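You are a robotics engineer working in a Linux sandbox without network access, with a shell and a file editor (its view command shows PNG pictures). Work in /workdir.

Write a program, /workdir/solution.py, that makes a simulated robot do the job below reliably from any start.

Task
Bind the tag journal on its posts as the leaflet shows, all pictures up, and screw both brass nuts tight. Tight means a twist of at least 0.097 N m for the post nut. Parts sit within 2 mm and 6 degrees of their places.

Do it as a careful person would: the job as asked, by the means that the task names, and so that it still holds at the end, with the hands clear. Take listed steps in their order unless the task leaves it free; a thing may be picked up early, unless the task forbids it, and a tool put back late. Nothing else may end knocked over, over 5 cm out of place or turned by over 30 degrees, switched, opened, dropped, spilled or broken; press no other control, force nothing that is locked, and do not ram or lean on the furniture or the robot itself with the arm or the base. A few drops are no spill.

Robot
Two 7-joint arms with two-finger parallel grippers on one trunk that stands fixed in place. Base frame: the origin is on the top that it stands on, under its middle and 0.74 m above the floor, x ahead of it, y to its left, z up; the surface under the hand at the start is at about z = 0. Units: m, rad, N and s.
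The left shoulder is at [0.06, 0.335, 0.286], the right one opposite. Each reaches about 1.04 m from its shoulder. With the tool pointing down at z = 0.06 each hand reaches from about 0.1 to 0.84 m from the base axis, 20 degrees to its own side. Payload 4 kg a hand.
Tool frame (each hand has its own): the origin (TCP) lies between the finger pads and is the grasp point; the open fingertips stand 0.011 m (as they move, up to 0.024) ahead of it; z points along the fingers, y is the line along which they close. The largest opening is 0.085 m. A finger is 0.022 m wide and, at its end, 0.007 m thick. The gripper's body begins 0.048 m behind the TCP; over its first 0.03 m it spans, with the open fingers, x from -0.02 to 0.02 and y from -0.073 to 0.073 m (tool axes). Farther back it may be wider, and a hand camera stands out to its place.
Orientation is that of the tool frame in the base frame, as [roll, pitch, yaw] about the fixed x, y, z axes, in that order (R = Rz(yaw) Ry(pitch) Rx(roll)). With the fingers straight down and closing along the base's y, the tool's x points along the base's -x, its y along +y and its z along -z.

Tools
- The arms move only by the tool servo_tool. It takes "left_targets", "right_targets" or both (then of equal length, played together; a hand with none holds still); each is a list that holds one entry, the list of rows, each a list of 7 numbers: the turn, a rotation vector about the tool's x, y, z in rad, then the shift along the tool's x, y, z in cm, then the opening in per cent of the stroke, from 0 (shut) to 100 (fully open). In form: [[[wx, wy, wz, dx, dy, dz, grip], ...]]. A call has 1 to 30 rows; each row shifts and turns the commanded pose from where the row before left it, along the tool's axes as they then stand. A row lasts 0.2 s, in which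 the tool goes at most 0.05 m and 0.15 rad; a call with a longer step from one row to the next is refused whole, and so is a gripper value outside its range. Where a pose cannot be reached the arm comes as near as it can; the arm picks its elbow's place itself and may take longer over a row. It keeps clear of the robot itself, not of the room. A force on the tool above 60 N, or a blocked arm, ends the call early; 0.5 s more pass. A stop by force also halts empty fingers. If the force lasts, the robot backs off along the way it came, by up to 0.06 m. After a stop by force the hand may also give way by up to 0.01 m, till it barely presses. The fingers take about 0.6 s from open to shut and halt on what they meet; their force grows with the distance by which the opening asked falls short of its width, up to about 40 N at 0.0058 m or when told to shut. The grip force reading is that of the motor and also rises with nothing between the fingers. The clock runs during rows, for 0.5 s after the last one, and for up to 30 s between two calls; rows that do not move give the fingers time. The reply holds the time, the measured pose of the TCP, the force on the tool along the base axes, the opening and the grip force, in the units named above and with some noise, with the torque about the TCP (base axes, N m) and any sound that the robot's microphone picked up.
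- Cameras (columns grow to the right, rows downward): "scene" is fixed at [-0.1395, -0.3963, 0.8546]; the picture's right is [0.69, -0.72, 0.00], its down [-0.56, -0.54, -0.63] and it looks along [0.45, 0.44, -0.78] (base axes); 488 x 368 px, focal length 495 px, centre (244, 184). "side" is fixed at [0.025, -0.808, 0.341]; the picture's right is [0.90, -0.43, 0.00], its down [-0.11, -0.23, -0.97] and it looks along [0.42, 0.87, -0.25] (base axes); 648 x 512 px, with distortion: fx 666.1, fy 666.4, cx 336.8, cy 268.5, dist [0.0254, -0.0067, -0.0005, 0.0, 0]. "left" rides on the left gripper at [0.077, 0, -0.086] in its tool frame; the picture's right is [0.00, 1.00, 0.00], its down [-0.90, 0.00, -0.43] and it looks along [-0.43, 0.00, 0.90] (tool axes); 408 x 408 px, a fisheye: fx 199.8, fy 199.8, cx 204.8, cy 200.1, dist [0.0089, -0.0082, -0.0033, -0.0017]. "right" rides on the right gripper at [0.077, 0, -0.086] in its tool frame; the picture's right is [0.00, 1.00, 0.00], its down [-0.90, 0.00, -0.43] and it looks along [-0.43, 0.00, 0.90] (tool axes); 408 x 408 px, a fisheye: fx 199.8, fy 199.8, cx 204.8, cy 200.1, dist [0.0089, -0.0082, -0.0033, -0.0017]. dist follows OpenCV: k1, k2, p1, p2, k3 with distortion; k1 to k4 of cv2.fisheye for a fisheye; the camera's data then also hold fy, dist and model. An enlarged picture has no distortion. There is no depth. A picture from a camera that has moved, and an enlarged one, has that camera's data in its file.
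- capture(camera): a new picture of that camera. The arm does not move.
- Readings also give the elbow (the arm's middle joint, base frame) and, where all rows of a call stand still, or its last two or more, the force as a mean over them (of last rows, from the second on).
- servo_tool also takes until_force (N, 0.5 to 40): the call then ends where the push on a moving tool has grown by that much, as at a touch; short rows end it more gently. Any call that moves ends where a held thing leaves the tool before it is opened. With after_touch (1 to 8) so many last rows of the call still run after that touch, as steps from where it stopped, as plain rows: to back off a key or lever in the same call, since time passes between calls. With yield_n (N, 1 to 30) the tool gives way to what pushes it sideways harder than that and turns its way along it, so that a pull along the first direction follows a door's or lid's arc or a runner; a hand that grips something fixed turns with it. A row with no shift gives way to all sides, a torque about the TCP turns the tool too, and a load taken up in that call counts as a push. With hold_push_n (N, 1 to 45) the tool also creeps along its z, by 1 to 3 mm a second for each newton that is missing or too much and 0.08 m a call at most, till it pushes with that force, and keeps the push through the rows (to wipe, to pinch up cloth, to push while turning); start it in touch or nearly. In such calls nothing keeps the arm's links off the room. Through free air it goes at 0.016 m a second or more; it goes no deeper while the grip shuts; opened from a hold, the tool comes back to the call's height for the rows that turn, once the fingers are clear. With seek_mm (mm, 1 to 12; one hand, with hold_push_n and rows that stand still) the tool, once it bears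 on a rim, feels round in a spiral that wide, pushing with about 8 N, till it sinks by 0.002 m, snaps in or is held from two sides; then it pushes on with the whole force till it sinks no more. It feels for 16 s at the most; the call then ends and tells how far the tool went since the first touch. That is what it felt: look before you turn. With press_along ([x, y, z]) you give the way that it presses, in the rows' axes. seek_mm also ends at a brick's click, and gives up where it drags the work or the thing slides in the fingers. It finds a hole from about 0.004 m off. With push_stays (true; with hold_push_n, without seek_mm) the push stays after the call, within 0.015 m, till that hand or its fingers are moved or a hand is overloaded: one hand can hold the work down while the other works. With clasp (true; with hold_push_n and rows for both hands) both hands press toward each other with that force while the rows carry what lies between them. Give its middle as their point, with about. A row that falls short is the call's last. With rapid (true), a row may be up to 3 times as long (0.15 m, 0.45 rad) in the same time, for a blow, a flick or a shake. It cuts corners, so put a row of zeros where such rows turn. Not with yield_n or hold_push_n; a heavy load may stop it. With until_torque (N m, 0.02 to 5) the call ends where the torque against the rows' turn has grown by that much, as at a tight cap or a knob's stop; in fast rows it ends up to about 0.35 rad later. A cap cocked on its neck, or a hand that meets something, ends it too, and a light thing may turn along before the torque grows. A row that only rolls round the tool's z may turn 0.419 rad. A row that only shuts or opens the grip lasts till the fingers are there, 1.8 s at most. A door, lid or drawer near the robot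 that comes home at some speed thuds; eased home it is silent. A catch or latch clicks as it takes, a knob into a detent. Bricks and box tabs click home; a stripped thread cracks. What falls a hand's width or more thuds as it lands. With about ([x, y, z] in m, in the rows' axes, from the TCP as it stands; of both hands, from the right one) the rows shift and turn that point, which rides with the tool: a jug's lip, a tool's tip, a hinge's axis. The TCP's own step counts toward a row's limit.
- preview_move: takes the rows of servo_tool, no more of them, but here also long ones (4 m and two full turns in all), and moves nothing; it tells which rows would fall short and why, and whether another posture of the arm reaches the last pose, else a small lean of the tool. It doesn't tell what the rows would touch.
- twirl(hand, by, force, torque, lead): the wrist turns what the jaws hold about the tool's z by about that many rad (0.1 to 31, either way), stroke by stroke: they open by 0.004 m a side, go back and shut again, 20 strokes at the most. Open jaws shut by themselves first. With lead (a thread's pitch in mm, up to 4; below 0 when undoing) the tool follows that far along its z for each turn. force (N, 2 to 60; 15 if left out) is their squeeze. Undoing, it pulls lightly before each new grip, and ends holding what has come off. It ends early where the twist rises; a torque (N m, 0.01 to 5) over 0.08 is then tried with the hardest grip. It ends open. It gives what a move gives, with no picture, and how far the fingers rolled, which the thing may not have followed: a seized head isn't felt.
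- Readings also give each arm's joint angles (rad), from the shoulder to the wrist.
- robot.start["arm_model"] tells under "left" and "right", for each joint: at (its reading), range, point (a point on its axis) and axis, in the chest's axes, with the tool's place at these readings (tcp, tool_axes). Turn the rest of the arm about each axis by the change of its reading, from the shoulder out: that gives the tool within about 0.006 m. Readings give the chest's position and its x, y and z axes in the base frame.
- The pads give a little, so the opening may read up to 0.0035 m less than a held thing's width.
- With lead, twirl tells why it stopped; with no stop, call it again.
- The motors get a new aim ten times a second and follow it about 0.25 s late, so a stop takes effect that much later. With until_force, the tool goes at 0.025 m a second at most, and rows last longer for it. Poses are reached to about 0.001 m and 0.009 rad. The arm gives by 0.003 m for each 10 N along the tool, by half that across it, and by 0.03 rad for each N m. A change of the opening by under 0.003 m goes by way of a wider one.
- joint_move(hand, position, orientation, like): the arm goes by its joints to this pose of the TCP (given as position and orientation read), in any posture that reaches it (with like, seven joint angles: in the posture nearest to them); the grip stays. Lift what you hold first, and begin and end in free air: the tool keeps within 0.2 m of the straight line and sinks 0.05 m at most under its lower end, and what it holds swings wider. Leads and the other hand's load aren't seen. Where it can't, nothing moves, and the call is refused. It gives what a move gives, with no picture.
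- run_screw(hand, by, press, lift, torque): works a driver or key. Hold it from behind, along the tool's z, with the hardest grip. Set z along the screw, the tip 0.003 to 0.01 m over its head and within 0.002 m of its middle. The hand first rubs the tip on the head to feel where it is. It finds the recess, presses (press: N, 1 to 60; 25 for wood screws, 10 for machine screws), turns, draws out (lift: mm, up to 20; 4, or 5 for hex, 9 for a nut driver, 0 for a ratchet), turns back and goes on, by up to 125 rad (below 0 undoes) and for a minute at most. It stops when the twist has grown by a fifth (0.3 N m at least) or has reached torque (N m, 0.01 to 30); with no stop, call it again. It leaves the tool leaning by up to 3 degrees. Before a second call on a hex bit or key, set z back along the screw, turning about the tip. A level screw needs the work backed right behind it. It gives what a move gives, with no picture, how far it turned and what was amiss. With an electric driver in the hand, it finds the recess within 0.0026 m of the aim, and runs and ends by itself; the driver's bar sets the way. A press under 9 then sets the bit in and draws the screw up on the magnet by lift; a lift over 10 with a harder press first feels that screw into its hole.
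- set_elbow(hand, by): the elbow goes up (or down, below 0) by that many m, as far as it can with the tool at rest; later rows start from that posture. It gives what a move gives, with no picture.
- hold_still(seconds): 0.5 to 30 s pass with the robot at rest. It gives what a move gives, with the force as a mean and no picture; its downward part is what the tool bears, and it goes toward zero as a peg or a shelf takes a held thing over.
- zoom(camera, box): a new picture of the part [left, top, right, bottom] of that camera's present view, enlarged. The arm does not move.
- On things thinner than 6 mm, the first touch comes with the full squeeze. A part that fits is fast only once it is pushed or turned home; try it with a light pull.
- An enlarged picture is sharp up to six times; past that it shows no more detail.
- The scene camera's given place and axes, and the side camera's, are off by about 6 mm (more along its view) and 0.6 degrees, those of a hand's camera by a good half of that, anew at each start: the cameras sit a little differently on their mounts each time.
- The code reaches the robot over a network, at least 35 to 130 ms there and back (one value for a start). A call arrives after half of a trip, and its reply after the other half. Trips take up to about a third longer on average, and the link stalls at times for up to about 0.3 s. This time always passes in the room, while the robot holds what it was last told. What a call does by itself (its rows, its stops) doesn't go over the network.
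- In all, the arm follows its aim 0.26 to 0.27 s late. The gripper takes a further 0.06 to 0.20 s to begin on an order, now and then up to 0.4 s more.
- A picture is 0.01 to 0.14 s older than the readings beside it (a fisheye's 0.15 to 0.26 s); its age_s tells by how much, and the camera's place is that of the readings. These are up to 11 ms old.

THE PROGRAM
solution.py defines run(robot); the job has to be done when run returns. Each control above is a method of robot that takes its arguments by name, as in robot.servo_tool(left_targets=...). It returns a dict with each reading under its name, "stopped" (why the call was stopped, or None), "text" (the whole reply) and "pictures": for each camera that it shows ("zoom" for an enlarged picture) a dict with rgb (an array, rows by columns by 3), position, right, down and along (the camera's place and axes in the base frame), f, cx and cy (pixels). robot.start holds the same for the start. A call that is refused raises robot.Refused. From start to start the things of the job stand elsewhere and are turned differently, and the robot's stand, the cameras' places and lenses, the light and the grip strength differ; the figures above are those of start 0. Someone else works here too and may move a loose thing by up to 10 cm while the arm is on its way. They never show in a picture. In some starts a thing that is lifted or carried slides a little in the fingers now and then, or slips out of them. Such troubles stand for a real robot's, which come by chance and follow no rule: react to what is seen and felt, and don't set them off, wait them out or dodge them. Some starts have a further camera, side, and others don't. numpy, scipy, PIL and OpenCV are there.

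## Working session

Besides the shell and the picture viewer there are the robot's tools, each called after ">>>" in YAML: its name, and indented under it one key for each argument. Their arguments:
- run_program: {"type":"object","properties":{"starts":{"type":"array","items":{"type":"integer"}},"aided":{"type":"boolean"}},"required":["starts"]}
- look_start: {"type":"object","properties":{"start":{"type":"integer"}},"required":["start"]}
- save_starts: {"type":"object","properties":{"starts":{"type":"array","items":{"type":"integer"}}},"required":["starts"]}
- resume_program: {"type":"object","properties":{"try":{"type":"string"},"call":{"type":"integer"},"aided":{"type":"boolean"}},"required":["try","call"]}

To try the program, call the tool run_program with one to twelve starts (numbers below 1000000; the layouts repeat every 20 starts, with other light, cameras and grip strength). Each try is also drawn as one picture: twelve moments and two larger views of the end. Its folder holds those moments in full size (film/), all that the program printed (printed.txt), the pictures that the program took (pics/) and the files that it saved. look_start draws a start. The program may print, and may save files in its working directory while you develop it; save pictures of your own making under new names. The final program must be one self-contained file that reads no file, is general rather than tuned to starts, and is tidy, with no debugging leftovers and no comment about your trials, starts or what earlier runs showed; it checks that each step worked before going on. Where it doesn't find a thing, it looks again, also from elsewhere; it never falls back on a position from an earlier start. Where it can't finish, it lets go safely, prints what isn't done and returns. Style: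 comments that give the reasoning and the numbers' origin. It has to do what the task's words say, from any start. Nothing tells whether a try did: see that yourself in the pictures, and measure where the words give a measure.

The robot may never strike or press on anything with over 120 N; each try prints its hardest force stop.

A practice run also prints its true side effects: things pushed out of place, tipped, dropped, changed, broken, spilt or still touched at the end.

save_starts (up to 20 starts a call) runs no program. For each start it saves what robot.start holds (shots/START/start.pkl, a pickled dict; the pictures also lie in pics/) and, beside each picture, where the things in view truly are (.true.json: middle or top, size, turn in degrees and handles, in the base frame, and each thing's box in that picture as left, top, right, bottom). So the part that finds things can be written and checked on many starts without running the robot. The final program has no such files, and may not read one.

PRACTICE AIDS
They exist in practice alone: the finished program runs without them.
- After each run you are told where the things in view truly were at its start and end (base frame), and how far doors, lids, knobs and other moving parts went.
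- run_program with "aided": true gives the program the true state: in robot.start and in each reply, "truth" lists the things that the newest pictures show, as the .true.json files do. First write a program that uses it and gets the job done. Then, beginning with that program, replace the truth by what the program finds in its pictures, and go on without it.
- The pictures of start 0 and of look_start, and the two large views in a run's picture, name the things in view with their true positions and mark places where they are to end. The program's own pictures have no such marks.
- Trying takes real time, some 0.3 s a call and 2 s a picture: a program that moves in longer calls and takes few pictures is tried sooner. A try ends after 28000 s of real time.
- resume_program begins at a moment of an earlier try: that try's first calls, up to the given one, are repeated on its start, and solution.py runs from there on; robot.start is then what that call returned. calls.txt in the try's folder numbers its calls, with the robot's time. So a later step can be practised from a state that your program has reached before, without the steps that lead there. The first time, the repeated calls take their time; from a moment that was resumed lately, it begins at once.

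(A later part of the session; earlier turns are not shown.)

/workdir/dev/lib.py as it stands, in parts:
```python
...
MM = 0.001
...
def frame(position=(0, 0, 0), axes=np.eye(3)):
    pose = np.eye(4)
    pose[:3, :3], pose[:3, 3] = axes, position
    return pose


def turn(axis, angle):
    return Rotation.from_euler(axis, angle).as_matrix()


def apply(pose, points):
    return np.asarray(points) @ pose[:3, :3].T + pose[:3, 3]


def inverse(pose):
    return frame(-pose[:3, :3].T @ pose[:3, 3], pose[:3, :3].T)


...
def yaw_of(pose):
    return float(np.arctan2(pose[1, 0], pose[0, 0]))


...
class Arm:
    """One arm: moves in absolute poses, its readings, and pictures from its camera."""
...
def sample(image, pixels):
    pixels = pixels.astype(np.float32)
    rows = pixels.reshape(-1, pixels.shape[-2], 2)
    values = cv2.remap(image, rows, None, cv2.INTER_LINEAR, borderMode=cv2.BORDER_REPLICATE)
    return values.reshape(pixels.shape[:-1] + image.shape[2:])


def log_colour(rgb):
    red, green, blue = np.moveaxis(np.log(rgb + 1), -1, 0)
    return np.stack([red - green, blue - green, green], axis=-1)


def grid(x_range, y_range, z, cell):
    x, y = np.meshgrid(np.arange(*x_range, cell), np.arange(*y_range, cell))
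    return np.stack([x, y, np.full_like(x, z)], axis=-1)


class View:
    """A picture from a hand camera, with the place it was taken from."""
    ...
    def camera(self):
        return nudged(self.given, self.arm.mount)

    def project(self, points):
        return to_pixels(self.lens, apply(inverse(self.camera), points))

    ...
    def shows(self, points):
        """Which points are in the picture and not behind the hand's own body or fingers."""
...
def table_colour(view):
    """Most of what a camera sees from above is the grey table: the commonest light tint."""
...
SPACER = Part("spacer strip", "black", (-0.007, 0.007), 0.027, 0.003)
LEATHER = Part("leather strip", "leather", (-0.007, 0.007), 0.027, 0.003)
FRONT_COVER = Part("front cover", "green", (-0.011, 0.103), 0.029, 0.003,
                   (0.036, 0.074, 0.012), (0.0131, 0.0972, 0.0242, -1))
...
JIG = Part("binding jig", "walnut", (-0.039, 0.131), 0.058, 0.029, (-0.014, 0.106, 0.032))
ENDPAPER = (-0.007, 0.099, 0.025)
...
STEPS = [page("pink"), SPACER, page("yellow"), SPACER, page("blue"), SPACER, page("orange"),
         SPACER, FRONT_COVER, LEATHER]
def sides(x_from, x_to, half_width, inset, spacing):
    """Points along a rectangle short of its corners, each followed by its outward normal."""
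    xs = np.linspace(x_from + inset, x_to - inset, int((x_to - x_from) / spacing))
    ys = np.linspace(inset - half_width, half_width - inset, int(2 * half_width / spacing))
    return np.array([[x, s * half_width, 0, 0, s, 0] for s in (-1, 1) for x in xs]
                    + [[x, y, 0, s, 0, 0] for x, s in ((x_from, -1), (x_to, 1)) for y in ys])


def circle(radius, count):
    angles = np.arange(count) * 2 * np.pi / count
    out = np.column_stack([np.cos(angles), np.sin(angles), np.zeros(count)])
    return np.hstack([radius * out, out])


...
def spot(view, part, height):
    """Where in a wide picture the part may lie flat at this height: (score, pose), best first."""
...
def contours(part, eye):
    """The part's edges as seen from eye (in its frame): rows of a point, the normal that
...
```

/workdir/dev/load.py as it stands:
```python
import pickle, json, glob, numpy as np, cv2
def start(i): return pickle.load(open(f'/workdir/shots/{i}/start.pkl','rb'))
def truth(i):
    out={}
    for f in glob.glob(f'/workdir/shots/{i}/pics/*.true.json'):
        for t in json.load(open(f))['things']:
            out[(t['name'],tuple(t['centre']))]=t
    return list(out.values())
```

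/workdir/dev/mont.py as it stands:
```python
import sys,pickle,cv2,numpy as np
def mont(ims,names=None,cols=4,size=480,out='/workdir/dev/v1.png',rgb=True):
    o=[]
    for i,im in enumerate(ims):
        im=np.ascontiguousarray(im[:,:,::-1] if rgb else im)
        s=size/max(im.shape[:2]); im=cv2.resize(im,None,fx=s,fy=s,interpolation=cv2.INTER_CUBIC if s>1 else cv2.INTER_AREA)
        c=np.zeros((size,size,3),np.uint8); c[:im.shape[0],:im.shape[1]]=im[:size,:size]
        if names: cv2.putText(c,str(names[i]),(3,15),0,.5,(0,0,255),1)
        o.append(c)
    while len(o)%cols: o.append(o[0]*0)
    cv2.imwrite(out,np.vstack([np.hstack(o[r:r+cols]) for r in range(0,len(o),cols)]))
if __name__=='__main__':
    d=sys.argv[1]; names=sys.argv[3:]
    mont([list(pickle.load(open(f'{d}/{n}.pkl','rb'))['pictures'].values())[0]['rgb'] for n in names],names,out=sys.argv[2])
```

```bash
cd /workdir/dev; python3 -c "
from load import *
import numpy as np
s=start(0)
m=s['arm_model']
for side in ('left','right'):
    print(side)
    for k,v in m[side].items():
        if k=='joints':
            for j in v: print('  ',j)
        else: print(k,v)
print(m.keys())
for i in range(20):
    s=start(i); print(i, s['left_position'], s['left_joint angles'], s['right_position'], s['right_joint angles'], list(s['pictures']))
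"
```

```text
left
at [0.04904, 0.39916, -0.6182, 1.58842, 0.24138, 1.23133, 2.43037]
range [[-3.05433, 3.05433], [-2.19911, 2.19911], [-3.05433, 3.05433], [0.03491, 2.53073], [-3.05433, 3.05433], [-2.04204, 2.04204], [-3.05433, 3.05433]]
point [[0.06, 0.33, -0.1283], [0.0603, 0.3354, 0.0], [0.1422, 0.3377, 0.1939], [0.2202, 0.3287, 0.3892], [0.3655, 0.1954, 0.3212], [0.4411, 0.1301, 0.286], [0.441, 0.13, 0.1185]]
axis [[0.0, 0.0, -1.0], [0.049, 0.9988, 0.0], [0.3881, -0.0191, 0.9214], [0.5733, 0.7878, -0.2252], [0.7146, -0.6153, -0.3328], [0.6525, 0.7578, 0.0001], [0.0002, 0.0, -1.0]]
slides [False, False, False, False, False, False, False]
tcp [0.441, 0.13, -0.0235]
tool_axes [[-1.0, -0.0003, -0.0002], [-0.0003, 1.0, 0.0], [0.0002, 0.0, -1.0]]
right
at [-0.43598, 0.53407, -1.01159, 1.56364, 0.46478, 1.30254, 2.5035]
range [[-3.05433, 3.05433], [-2.19911, 2.19911], [-3.05433, 3.05433], [0.03491, 2.53073], [-3.05433, 3.05433], [-2.04204, 2.04204], [-3.05433, 3.05433]]
point [[0.06, -0.33, -0.1283], [0.0577, -0.3349, 0.0], [0.1521, -0.3859, 0.1811], [0.2464, -0.4261, 0.3649], [0.4052, -0.3014, 0.3127], [0.4872, -0.2405, 0.2847], [0.4873, -0.2404, 0.1173]]
axis [[0.0, 0.0, 1.0], [0.4224, 0.9064, 0.0], [-0.4614, 0.215, -0.8607], [-0.4373, 0.7891, 0.4315], [-0.7752, -0.5739, 0.264], [-0.5952, 0.8036, -0.0008], [-0.0013, 0.0001, 1.0]]
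slides [False, False, False, False, False, False, False]
tcp [0.4875, -0.2404, -0.0248]
tool_axes [[-1.0, 0.0006, -0.0013], [0.0006, 1.0, -0.0001], [0.0013, -0.0001, -1.0]]
dict_keys(['left', 'right'])
0 [0.441, 0.1303, 0.2623] [0.049, 0.4, -0.618, 1.588, 0.241, 1.232, 2.431] [0.4876, -0.2401, 0.261] [-0.436, 0.534, -1.012, 1.564, 0.464, 1.302, 2.503] ['scene', 'right', 'left', 'side']
1 [0.4784, 0.3687, 0.3333] [0.668, 0.391, 1.131, 1.491, -0.354, 1.482, -2.679] [0.3665, -0.0854, 0.3271] [0.426, 0.216, -0.309, 1.559, 0.066, 1.375, 2.402] ['scene', 'right', 'left', 'side']
2 [0.4174, 0.1931, 0.3527] [-0.445, 0.344, -1.133, 1.499, 0.311, 1.496, 2.454] [0.4995, -0.2141, 0.2735] [-0.335, 0.55, -0.969, 1.477, 0.456, 1.354, 2.48] ['scene', 'right', 'left', 'side']
3 [0.3859, 0.5316, 0.3519] [-0.173, 0.171, 0.469, 1.538, -0.079, 1.45, -2.496] [0.3754, 0.0227, 0.3471] [0.887, 0.387, 0.077, 1.244, -0.03, 1.511, 2.328] ['scene', 'right', 'left', 'side']
4 [0.4438, 0.1206, 0.275] [0.012, 0.428, -0.721, 1.536, 0.288, 1.288, 2.374] [0.4788, -0.3467, 0.2679] [0.723, 0.449, 1.127, 1.656, -0.419, 1.304, -2.662] ['scene', 'right', 'left', 'side']
5 [0.3952, 0.2352, 0.3538] [-0.429, 0.148, -0.813, 1.597, 0.108, 1.442, 2.749] [0.4424, -0.126, 0.2878] [0.044, 0.389, -0.642, 1.52, 0.237, 1.311, 2.429] ['scene', 'right', 'left', 'side']
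6 [0.4633, 0.2838, 0.2652] [2.358, -0.876, 1.419, 1.703, 0.864, 1.602, 2.155] [0.4402, -0.1325, 0.3044] [0.03, 0.365, -0.639, 1.496, 0.22, 1.354, 2.457] ['scene', 'right', 'left', 'side']
7 [0.4902, 0.3423, 0.3412] [0.675, 0.398, 1.07, 1.436, -0.347, 1.51, -2.761] [0.4528, -0.0804, 0.3393] [0.36, 0.393, -0.319, 1.285, 0.12, 1.484, 2.475] ['scene', 'right', 'left', 'side']
8 [0.3669, 0.0836, 0.3618] [0.386, 0.213, -0.368, 1.456, 0.077, 1.485, 2.388] [0.4838, -0.2478, 0.2612] [-0.536, 0.611, -1.203, 1.578, 0.579, 1.356, 2.407] ['scene', 'right', 'left', 'side']
9 [0.4334, 0.1537, 0.3468] [-0.141, 0.344, -0.833, 1.429, 0.253, 1.478, 2.456] [0.4677, -0.2771, 0.2661] [-0.695, 0.707, -1.454, 1.63, 0.709, 1.449, 2.316] ['scene', 'right', 'left', 'side']
10 [0.5051, 0.2818, 0.2907] [-0.609, 0.679, -1.319, 1.456, 0.654, 1.504, 2.449] [0.4213, -0.1843, 0.3433] [-0.372, 0.339, -1.045, 1.508, 0.293, 1.463, 2.459] ['scene', 'right', 'left', 'side']
11 [0.4671, 0.5535, 0.3254] [-0.115, 0.401, 0.606, 1.351, -0.227, 1.459, -2.433] [0.3756, -0.0209, 0.2629] [0.719, 0.358, -0.073, 1.564, 0.026, 1.22, 2.344] ['scene', 'right', 'left', 'side']
12 [0.4147, 0.1983, 0.3385] [-0.049, 0.197, -0.496, 1.562, 0.094, 1.405, 2.688] [0.4246, -0.1768, 0.3601] [-0.218, 0.288, -0.833, 1.447, 0.213, 1.499, 2.532] ['scene', 'right', 'left', 'side']
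13 [0.3905, 0.243, 0.2932] [-0.796, 0.483, -1.522, 1.768, 0.494, 1.374, 2.316] [0.4473, -0.1057, 0.2707] [0.159, 0.417, -0.536, 1.515, 0.218, 1.271, 2.419] ['scene', 'right', 'left', 'side']
14 [0.3938, 0.4866, 0.3401] [0.342, 0.176, 0.946, 1.623, -0.145, 1.414, -2.522] [0.3762, -0.0084, 0.2988] [0.744, 0.354, -0.07, 1.45, 0.024, 1.337, 2.328] ['scene', 'right', 'left', 'side']
15 [0.446, 0.311, 0.3694] [-0.841, 0.585, -1.574, 1.438, 0.59, 1.681, 2.48] [0.3731, -0.0471, 0.3376] [0.625, 0.272, -0.143, 1.443, 0.038, 1.428, 2.372] ['scene', 'right', 'left', 'side']
16 [0.4078, 0.4587, 0.3165] [0.517, 0.23, 1.094, 1.682, -0.209, 1.354, -2.529] [0.3759, -0.016, 0.3066] [0.759, 0.335, -0.03, 1.452, 0.009, 1.353, 2.354] ['scene', 'right', 'left', 'side']
17 [0.4527, 0.0818, 0.3268] [0.335, 0.396, -0.351, 1.321, 0.133, 1.445, 2.464] [0.4519, -0.3018, 0.3242] [-0.808, 0.606, -1.504, 1.545, 0.604, 1.553, 2.449] ['scene', 'right', 'left', 'side']
18 [0.3918, 0.2403, 0.3208] [-0.789, 0.553, -1.644, 1.691, 0.553, 1.506, 2.232] [0.4459, -0.1118, 0.2963] [0.11, 0.398, -0.595, 1.468, 0.225, 1.344, 2.423] ['scene', 'right', 'left', 'side']
19 [0.4212, 0.5459, 0.3514] [-0.187, 0.269, 0.485, 1.426, -0.124, 1.478, -2.473] [0.3737, 0.0432, 0.3167] [0.864, 0.431, -0.007, 1.272, 0.003, 1.436, 2.271] ['scene', 'right', 'left', 'side']
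```

```bash
cd /workdir/dev; cat > o1.py <<'EOF'
import pickle,sys,time
from lib import *
from mont import mont
class R: pass
ims=[];names=[]
for n in (3,10,7,14):
    st,out=pickle.load(open(f'/workdir/runs/007_start{n}/data.pkl','rb'))
    for k,a,g,p in out:
        if k=='survey': ims.append(p['rgb']); names.append(f'{n} {a}')
mont(ims,names,cols=4,size=480)
EOF
python3 o1.py
```

```text
(no output)
```

View /workdir/dev/v1.png

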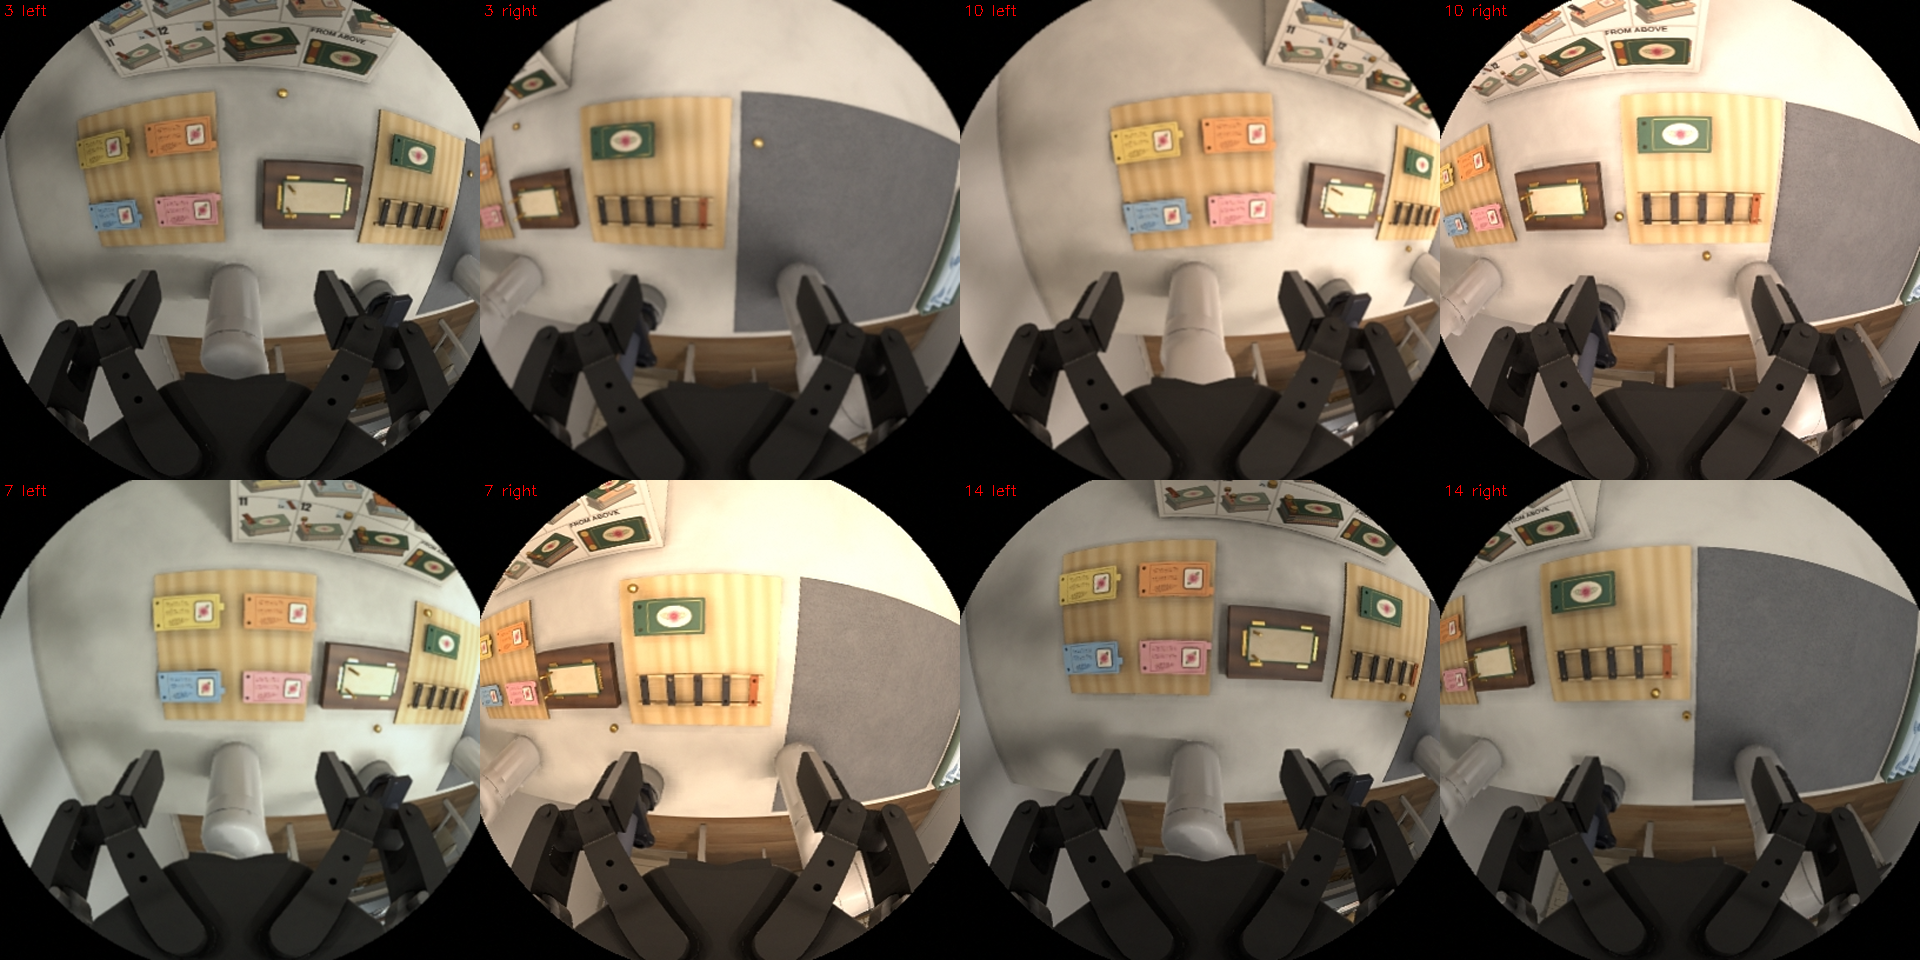

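```bash
cd /workdir/dev; cat > off.py <<'EOF'
import pickle,sys,time
import lib
from lib import *
from mont import mont
from load import truth
class FakeRobot:
    def __init__(s,st): s.start=st
def load(path):
    st,out=pickle.load(open(path,'rb'))
    r=FakeRobot(st); arms={n:Arm(r,n) for n in ('left','right')}
    views=[]
    for k,a,g,p in out:
        arms[a].gap=g; views.append((k,View(p,arms[a])))
    return st,arms,views
def draw(view,part,pose,im=None,col=(255,0,0),s=2):
    if im is None: im=cv2.resize(view.lens['rgb'],None,fx=s,fy=s,interpolation=cv2.INTER_CUBIC)
    if part is JIG: pts=sides(*ENDPAPER,2*MM,2*MM)[:,:3]
    else: pts=contours(part,apply(inverse(pose),view.camera[:3,3]))[:,:3]
    P=apply(pose,pts); ok=view.shows(P)
    for p,o in zip(view.project(P),ok):
        if o: cv2.circle(im,tuple(np.round(((p+.5)*s-.5)*16).astype(int)),12,col,-1,cv2.LINE_AA,4)
    return im
EOF
cat > o2.py <<'EOF'
from off import *
for n in (3,10,7,14):
    st,arms,views=load(f'/workdir/runs/007_start{n}/data.pkl')
    T=truth(n)
    for k,v in views:
        if k!='survey': continue
        v.arm.white=table_colour(v); print(n,v.arm.name,'white',v.arm.white.round(2))
        for part,h,name in [(JIG,.027,'back cover')]+[(p,.02,'page block') for p in STEPS[0:8:2]]+[(SPACER,.019,'spacer strip'),(LEATHER,.019,'leather strip'),(FRONT_COVER,.019,'front cover')]:
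            t=time.time(); f=spot(v,part,h); t=time.time()-t
            s=''
            for sc,pose in f[:6]:
                c=apply(pose,part.middle); d=min(np.linalg.norm(np.array(x['centre'][:2])-c[:2]) for x in T if x['name']==name)
                s+=f' [{sc:.2f} d={d*1e3:.0f} yaw {np.degrees(yaw_of(pose)):.0f}]'
            print('   ',part.name,f'{t:.2f}s',s)
EOF
python3 o2.py
```

```text
3 left white [ 0.03 -0.08  5.1 ]
    binding jig 0.86s  [0.87 d=7 yaw 90]
    pink page block 0.75s  [0.83 d=6 yaw -90] [0.30 d=56 yaw -90]
    yellow page block 0.77s  [0.71 d=3 yaw -90]
    blue page block 0.77s  [0.74 d=4 yaw -90]
    orange page block 0.76s  [0.79 d=8 yaw -90]
    spacer strip 0.43s  [0.72 d=200 yaw 8] [0.57 d=391 yaw 128] [0.48 d=10 yaw 98] [0.45 d=9 yaw 82] [0.45 d=246 yaw 90] [0.45 d=10 yaw 98]
    leather strip 0.42s  [0.49 d=11 yaw 98]
    front cover 0.84s  [0.50 d=8 yaw -98]
3 right white [ 0.07 -0.09  5.34]
    binding jig 0.80s  [0.71 d=5 yaw -90]
    pink page block 0.74s  [0.47 d=4 yaw -90]
    yellow page block 0.76s 
    blue page block 0.76s 
    orange page block 0.75s 
    spacer strip 0.42s  [0.62 d=4 yaw 82] [0.59 d=4 yaw 82] [0.55 d=4 yaw 82] [0.50 d=232 yaw 60] [0.42 d=7 yaw 82] [0.35 d=262 yaw 82]
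    leather strip 0.43s 
    front cover 0.81s  [0.53 d=2 yaw -98]
10 left white [ 0.11 -0.13  5.28]
    binding jig 0.79s  [0.69 d=14 yaw 90]
    pink page block 0.75s  [0.80 d=8 yaw -82]
    yellow page block 0.76s  [0.69 d=5 yaw -82]
    blue page block 0.78s  [0.76 d=8 yaw -82]
    orange page block 0.77s 
    spacer strip 0.43s  [0.74 d=233 yaw 8] [0.51 d=219 yaw 173]
    leather strip 0.43s 
    front cover 0.84s  [0.33 d=11 yaw -90]
10 right white [ 0.12 -0.12  5.25]
    binding jig 0.87s  [0.80 d=1 yaw -90]
    pink page block 0.78s  [0.75 d=8 yaw -82]
    yellow page block 0.78s 
    blue page block 0.77s  [0.45 d=8 yaw -82]
    orange page block 0.80s  [0.62 d=4 yaw -82]
    spacer strip 0.43s  [0.64 d=266 yaw 112] [0.53 d=181 yaw 90] [0.51 d=264 yaw 60] [0.47 d=234 yaw 112] [0.35 d=290 yaw 90]
    leather strip 0.41s 
    front cover 0.86s  [0.33 d=7 yaw -98]
7 left white [ 0.   -0.09  5.32]
    binding jig 0.90s  [0.70 d=3 yaw 90]
    pink page block 0.82s  [0.80 d=3 yaw -90]
    yellow page block 0.84s  [0.62 d=2 yaw -90]
    blue page block 0.85s  [0.69 d=1 yaw -90]
    orange page block 0.84s 
    spacer strip 0.48s  [0.66 d=204 yaw 0] [0.39 d=324 yaw 82]
    leather strip 0.47s 
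    front cover 0.81s  [0.47 d=2 yaw -90]
7 right white [ 0.12 -0.13  5.25]
    binding jig 0.78s  [0.68 d=10 yaw -90]
    pink page block 0.76s  [0.77 d=4 yaw -90]
    yellow page block 0.73s 
    blue page block 0.73s 
    orange page block 0.73s  [0.63 d=3 yaw -90]
    spacer strip 0.39s  [0.54 d=235 yaw 68] [0.37 d=269 yaw 82]
    leather strip 0.40s 
    front cover 0.81s  [0.45 d=2 yaw -98]
14 left white [ 0.05 -0.09  5.04]
    binding jig 0.75s  [0.88 d=4 yaw 90]
    pink page block 0.72s  [0.88 d=5 yaw -90] [0.31 d=59 yaw -90]
    yellow page block 0.73s  [0.74 d=2 yaw -90]
    blue page block 0.73s  [0.77 d=4 yaw -90]
    orange page block 0.73s  [0.76 d=5 yaw -90]
    spacer strip 0.40s  [0.73 d=252 yaw 173] [0.51 d=254 yaw 90] [0.51 d=3 yaw 98] [0.50 d=2 yaw 98] [0.49 d=304 yaw 98] [0.49 d=241 yaw 128]
    leather strip 0.40s 
    front cover 0.80s  [0.50 d=4 yaw -90]
14 right white [ 0.05 -0.09  5.1 ]
    binding jig 0.79s  [0.70 d=15 yaw -90]
    pink page block 0.76s  [0.57 d=4 yaw -90]
    yellow page block 0.76s 
    blue page block 0.77s 
    orange page block 0.76s 
    spacer strip 0.42s  [0.81 d=382 yaw 112] [0.67 d=348 yaw 112] [0.67 d=305 yaw 90] [0.61 d=4 yaw 90] [0.49 d=288 yaw 68] [0.48 d=6 yaw 82]
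    leather strip 0.41s 
    front cover 0.82s  [0.46 d=1 yaw -82]
```

>>> save_starts:
  starts: [20,21,22,23,24,25,26,27,28,29,30,31,32,33,34,35,36,37,38,39]

```text
shots/20: start.pkl, pics/000_scene.true.json, pics/000_right.true.json, pics/000_left.true.json, pics/000_side.true.json
shots/21: start.pkl, pics/000_scene.true.json, pics/000_right.true.json, pics/000_left.true.json, pics/000_side.true.json
shots/22: start.pkl, pics/000_scene.true.json, pics/000_right.true.json, pics/000_left.true.json, pics/000_side.true.json
shots/23: start.pkl, pics/000_scene.true.json, pics/000_right.true.json, pics/000_left.true.json, pics/000_side.true.json
shots/24: start.pkl, pics/000_scene.true.json, pics/000_right.true.json, pics/000_left.true.json, pics/000_side.true.json
shots/25: start.pkl, pics/000_scene.true.json, pics/000_right.true.json, pics/000_left.true.json, pics/000_side.true.json
shots/26: start.pkl, pics/000_scene.true.json, pics/000_right.true.json, pics/000_left.true.json, pics/000_side.true.json
shots/27: start.pkl, pics/000_scene.true.json, pics/000_right.true.json, pics/000_left.true.json, pics/000_side.true.json
shots/28: start.pkl, pics/000_scene.true.json, pics/000_right.true.json, pics/000_left.true.json, pics/000_side.true.json
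shots/29: start.pkl, pics/000_scene.true.json, pics/000_right.true.json, pics/000_left.true.json, pics/000_side.true.json
shots/30: start.pkl, pics/000_scene.true.json, pics/000_right.true.json, pics/000_left.true.json, pics/000_side.true.json
shots/31: start.pkl, pics/000_scene.true.json, pics/000_right.true.json, pics/000_left.true.json, pics/000_side.true.json
shots/32: start.pkl, pics/000_scene.true.json, pics/000_right.true.json, pics/000_left.true.json, pics/000_side.true.json
shots/33: start.pkl, pics/000_scene.true.json, pics/000_right.true.json, pics/000_left.true.json, pics/000_side.true.json
shots/34: start.pkl, pics/000_scene.true.json, pics/000_right.true.json, pics/000_left.true.json, pics/000_side.true.json
shots/35: start.pkl, pics/000_scene.true.json, pics/000_right.true.json, pics/000_left.true.json, pics/000_side.true.json
shots/36: start.pkl, pics/000_scene.true.json, pics/000_right.true.json, pics/000_left.true.json, pics/000_side.true.json
shots/37: start.pkl, pics/000_scene.true.json, pics/000_right.true.json, pics/000_left.true.json, pics/000_side.true.json
shots/38: start.pkl, pics/000_scene.true.json, pics/000_right.true.json, pics/000_left.true.json, pics/000_side.true.json
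shots/39: start.pkl, pics/000_scene.true.json, pics/000_right.true.json, pics/000_left.true.json, pics/000_side.true.json
```

>>> save_starts:
  starts: [40,41,42,43,44,45,46,47,48,49,50,51,52,53,54,55,56,57,58,59]

```text
shots/40: start.pkl, pics/000_scene.true.json, pics/000_right.true.json, pics/000_left.true.json, pics/000_side.true.json
shots/41: start.pkl, pics/000_scene.true.json, pics/000_right.true.json, pics/000_left.true.json, pics/000_side.true.json
shots/42: start.pkl, pics/000_scene.true.json, pics/000_right.true.json, pics/000_left.true.json, pics/000_side.true.json
shots/43: start.pkl, pics/000_scene.true.json, pics/000_right.true.json, pics/000_left.true.json, pics/000_side.true.json
shots/44: start.pkl, pics/000_scene.true.json, pics/000_right.true.json, pics/000_left.true.json, pics/000_side.true.json
shots/45: start.pkl, pics/000_scene.true.json, pics/000_right.true.json, pics/000_left.true.json, pics/000_side.true.json
shots/46: start.pkl, pics/000_scene.true.json, pics/000_right.true.json, pics/000_left.true.json, pics/000_side.true.json
shots/47: start.pkl, pics/000_scene.true.json, pics/000_right.true.json, pics/000_left.true.json, pics/000_side.true.json
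shots/48: start.pkl, pics/000_scene.true.json, pics/000_right.true.json, pics/000_left.true.json, pics/000_side.true.json
shots/49: start.pkl, pics/000_scene.true.json, pics/000_right.true.json, pics/000_left.true.json, pics/000_side.true.json
shots/50: start.pkl, pics/000_scene.true.json, pics/000_right.true.json, pics/000_left.true.json, pics/000_side.true.json
shots/51: start.pkl, pics/000_scene.true.json, pics/000_right.true.json, pics/000_left.true.json, pics/000_side.true.json
shots/52: start.pkl, pics/000_scene.true.json, pics/000_right.true.json, pics/000_left.true.json, pics/000_side.true.json
shots/53: start.pkl, pics/000_scene.true.json, pics/000_right.true.json, pics/000_left.true.json, pics/000_side.true.json
shots/54: start.pkl, pics/000_scene.true.json, pics/000_right.true.json, pics/000_left.true.json, pics/000_side.true.json
shots/55: start.pkl, pics/000_scene.true.json, pics/000_right.true.json, pics/000_left.true.json, pics/000_side.true.json
shots/56: start.pkl, pics/000_scene.true.json, pics/000_right.true.json, pics/000_left.true.json, pics/000_side.true.json
shots/57: start.pkl, pics/000_scene.true.json, pics/000_right.true.json, pics/000_left.true.json, pics/000_side.true.json
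shots/58: start.pkl, pics/000_scene.true.json, pics/000_right.true.json, pics/000_left.true.json, pics/000_side.true.json
shots/59: start.pkl, pics/000_scene.true.json, pics/000_right.true.json, pics/000_left.true.json, pics/000_side.true.json
```

```bash
cd /workdir/dev; cat > o3.py <<'EOF'
from load import *
from mont import mont
ims=[];names=[]
for i in range(20,60):
    s=start(i)
    ims.append(s['pictures']['right' if i%2 else 'left']['rgb']); names.append(i)
mont(ims,names,cols=8,size=250)
for i in (0,20,40): print(i,[(t['name'][:9],t['centre']) for t in truth(i) if t['name'] in('post nut','back cover','front cover')], start(i)['left_position'])
EOF
python3 o3.py
```

```text
0 [('front cov', [0.39, -0.197, 0.018]), ('post nut', [0.104, -0.124, 0.007]), ('post nut', [0.211, -0.244, 0.015]), ('back cove', [0.295, -0.005, 0.048])] [0.441, 0.1303, 0.2623]
20 [('front cov', [0.39, -0.197, 0.018]), ('post nut', [0.104, -0.124, 0.007]), ('post nut', [0.211, -0.244, 0.015]), ('back cove', [0.295, -0.005, 0.048])] [0.4237, 0.1782, 0.2769]
40 [('front cov', [0.39, -0.198, 0.018]), ('post nut', [0.104, -0.124, 0.007]), ('post nut', [0.21, -0.244, 0.015]), ('back cove', [0.295, -0.005, 0.048])] [0.4478, 0.104, 0.3193]
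```

View /workdir/dev/v1.png

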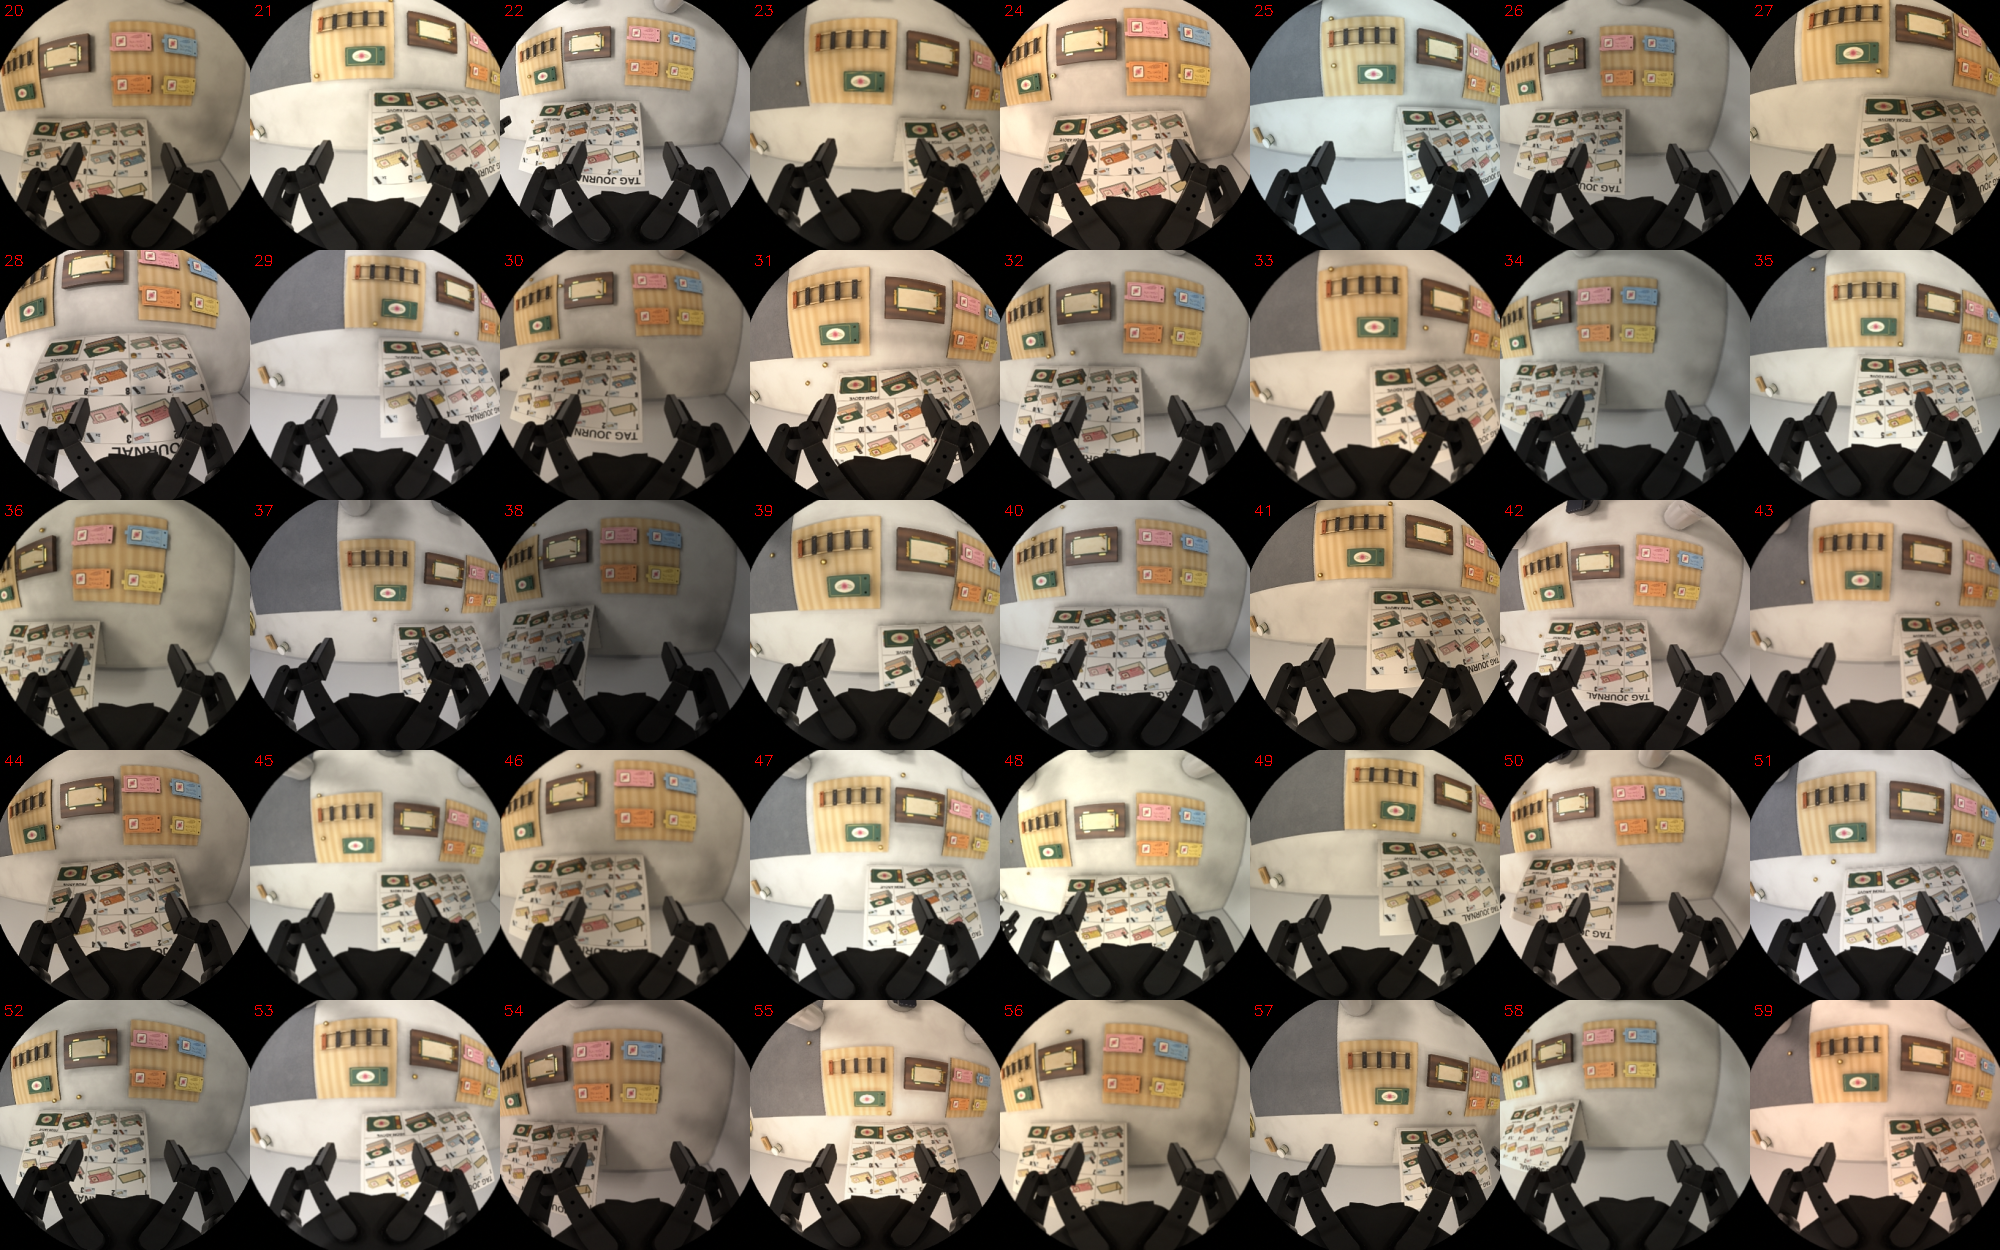

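```bash
cd /workdir/dev; cat > o4.py <<'EOF'
from off import *
from load import start
rows=[]
def patch(v,c,yaw,xr,yr):
    g=grid(xr,yr,0,0.002).reshape(-1,3); P=apply(frame(c,turn('z',yaw)),g)
    ok=v.shows(P)
    if ok.mean()<.9: return None
    return np.median(sample(v.rgb,v.project(P))[ok],axis=0)
for i in range(60):
    st=start(i); T=truth(i); r=FakeRobot(st)
    for n in ('left','right'):
        a=Arm(r,n); v=View(st['pictures'][n],a); a.white=table_colour(v); d={'i':i,'arm':n,'white':a.white}
        pages=[t for t in T if t['name']=='page block']
        cx=np.mean([t['centre'][0] for t in pages]); cy=np.mean([t['centre'][1] for t in pages])
        if len(pages)==4:
          for t in pages:
            nm={(0,0):'pink',(0,1):'blue',(1,0):'orange',(1,1):'yellow'}[(int(t['centre'][0]>cx),int(t['centre'][1]>cy))]
            d[nm]=patch(v,t['centre'],-np.pi/2,(-.04,0),(-.018,.018))
          d['board']=patch(v,[cx,cy,.008],0,(-.015,.015),(-.08,.08))
        for t in T:
            c=np.array(t['centre'])
            if t['name'] in('spacer strip','leather strip'):
                o=[patch(v,c+[0,dy,0],0,(-.012,.012),(-.003,.004)) for dy in np.arange(-.008,.009,.001)]
                o=[x for x in o if x is not None]
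                if o: d['black' if t['name'][0]=='s' else 'leather']=min(o,key=lambda x:x[1])
            if t['name']=='front cover': d['green']=patch(v,c,-np.pi/2,(-.045,-.02),(-.018,.018)); d['board2']=patch(v,c+[-.06,0,-.01],0,(-.01,.01),(-.06,.06))
            if t['name']=='back cover': d['paper']=patch(v,[c[0],c[1],.029],-np.pi/2,(-.02,.04),(-.018,.018)); d['walnut']=patch(v,[c[0]+.046,c[1],.026],-np.pi/2,(-.06,.06),(-.004,.004)); d['table']=patch(v,[c[0]+.1,c[1],0],-np.pi/2,(-.05,.05),(-.02,.02))
        rows.append(d)
pickle.dump(rows,open('colrows.pkl','wb'))
names=['table','board','board2','paper','walnut','black','leather','green','pink','yellow','blue','orange']
for k in names:
    x=np.array([log_colour(d[k])-d['white'] for d in rows if d.get(k) is not None])
    print(f'{k:8s}',len(x),'med',np.median(x,0).round(2),'5%',np.percentile(x,3,0).round(2),'95%',np.percentile(x,97,0).round(2))
import matplotlib; matplotlib.use('Agg'); import matplotlib.pyplot as plt
f,ax=plt.subplots(1,2,figsize=(18,9))
for k in names:
    x=np.array([log_colour(d[k])-d['white'] for d in rows if d.get(k) is not None])
    ax[0].plot(x[:,0],x[:,1],'.',label=k); ax[1].plot(x[:,0],x[:,2],'.',label=k)
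ax[0].legend(); plt.tight_layout(); plt.savefig('v1.png')
EOF
python3 o4.py
```

```text
table    120 med [ 0.   -0.   -0.04] 5% [-0.02 -0.01 -0.28] 95% [0.01 0.01 0.19]
board    84 med [ 0.15 -0.29 -0.25] 5% [ 0.13 -0.31 -0.44] 95% [ 0.16 -0.25 -0.08]
board2   96 med [ 0.12 -0.24 -0.11] 5% [ 0.05 -0.27 -0.24] 95% [ 0.13 -0.21  0.13]
paper    108 med [ 0.06 -0.13  0.01] 5% [-0.03 -0.15 -0.16] 95% [ 0.07 -0.09  0.21]
walnut   113 med [ 0.18 -0.09 -0.86] 5% [ 0.12 -0.21 -1.12] 95% [ 0.28 -0.03 -0.48]
black    94 med [ 0.05 -0.04 -1.21] 5% [ 0.02 -0.19 -1.48] 95% [ 0.14  0.02 -0.86]
leather  64 med [ 0.42 -0.38 -0.8 ] 5% [ 0.31 -0.52 -1.17] 95% [ 0.52 -0.33 -0.44]
green    112 med [-0.27 -0.15 -0.64] 5% [-0.31 -0.18 -0.82] 95% [-0.23 -0.13 -0.36]
pink     80 med [ 0.32  0.05 -0.28] 5% [ 0.29  0.04 -0.48] 95% [ 0.34  0.06 -0.14]
yellow   84 med [ 0.12 -0.54 -0.18] 5% [ 0.1  -0.57 -0.37] 95% [ 0.12 -0.46 -0.03]
blue     62 med [-0.2   0.17 -0.26] 5% [-0.22  0.16 -0.38] 95% [-0.18  0.19 -0.14]
orange   107 med [ 0.38 -0.44 -0.39] 5% [ 0.33 -0.5  -0.63] 95% [ 0.41 -0.36 -0.2 ]Traceback (most recent call last):
  File "/workdir/dev/o4.py", line 34, in <module>
    import matplotlib; matplotlib.use('Agg'); import matplotlib.pyplot as plt
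    ^^^^^^^^^^^^^^^^^
ModuleNotFoundError: No module named 'matplotlib'
```

```bash
cd /workdir/dev; cat > o5.py <<'EOF'
from off import *
def patch(v,c,yaw,xr,yr):
    g=grid(xr,yr,0,0.002).reshape(-1,3); P=apply(frame(c,turn('z',yaw)),g)
    ok=v.shows(P)
    if ok.mean()<.9: return None
    return np.median(sample(v.rgb,v.project(P))[ok],axis=0)
for n in (3,10,7,14):
    st,arms,views=load(f'/workdir/runs/007_start{n}/data.pkl')
    T=truth(n)
    for k,v in views:
        if k!='survey': continue
        v.arm.white=table_colour(v); print(n,v.arm.name,'white',v.arm.white.round(2), 'start white', table_colour(View(st['pictures'][v.arm.name],v.arm)).round(2))
        pages=[t for t in T if t['name']=='page block']
        cx=np.mean([t['centre'][0] for t in pages]); cy=np.mean([t['centre'][1] for t in pages]);d={}
        for t in pages:
            nm={(0,0):'pink',(0,1):'blue',(1,0):'orange',(1,1):'yellow'}[(int(t['centre'][0]>cx),int(t['centre'][1]>cy))]
            if nm=='orange': d[nm]=patch(v,t['centre'],-np.pi/2,(-.04,0),(-.018,.018))
        for j,t in enumerate(T):
            c=np.array(t['centre'])
            if t['name'] in('spacer strip','leather strip') and v.arm.name=='right':
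                o=[patch(v,c+[0,dy,0],0,(-.012,.012),(-.003,.004)) for dy in np.arange(-.008,.009,.001)]
                o=[x for x in o if x is not None]
                if o: d['black' if t['name'][0]=='s' else 'leather']=min(o,key=lambda x:x[1])
        for k,x in d.items():
            if x is not None: print('    ',k,x.round(),(log_colour(x)-v.arm.white).round(2))
EOF
python3 o5.py
```

```text
3 left white [ 0.03 -0.08  5.1 ] start white [ 0.03 -0.08  5.21]
     orange [166. 109.  64.] [ 0.39 -0.44 -0.4 ]
3 right white [ 0.07 -0.09  5.34] start white [ 0.07 -0.1   5.21]
     black [58. 51. 47.] [ 0.05  0.   -1.38]
     leather [140.  80.  52.] [ 0.48 -0.34 -0.94]
10 left white [ 0.11 -0.13  5.28] start white [ 0.11 -0.13  5.2 ]
     orange [243. 159.  98.] [ 0.31 -0.35 -0.2 ]
10 right white [ 0.12 -0.12  5.25] start white [ 0.13 -0.12  5.25]
     orange [250. 156.  87.] [ 0.35 -0.46 -0.19]
     black [104.  86.  77.] [ 0.07  0.01 -0.79]
     leather [224. 125.  78.] [ 0.46 -0.36 -0.41]
7 left white [ 0.   -0.09  5.32] start white [ 0.   -0.09  5.3 ]
     orange [221. 161. 103.] [ 0.31 -0.35 -0.23]
7 right white [ 0.12 -0.13  5.25] start white [ 0.13 -0.17  5.23]
     orange [250. 157.  83.] [ 0.34 -0.51 -0.19]
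     black [98. 81. 68.] [ 0.07 -0.05 -0.84]
     leather [232. 124.  71.] [ 0.5  -0.42 -0.42]
14 left white [ 0.05 -0.09  5.04] start white [ 0.05 -0.1   5.06]
     orange [179. 117.  70.] [ 0.37 -0.42 -0.27]
14 right white [ 0.05 -0.09  5.1 ] start white [ 0.05 -0.09  5.19]
     black [59. 55. 50.] [ 0.03  0.01 -1.08]
     leather [155.  88.  54.] [ 0.52 -0.38 -0.61]
```

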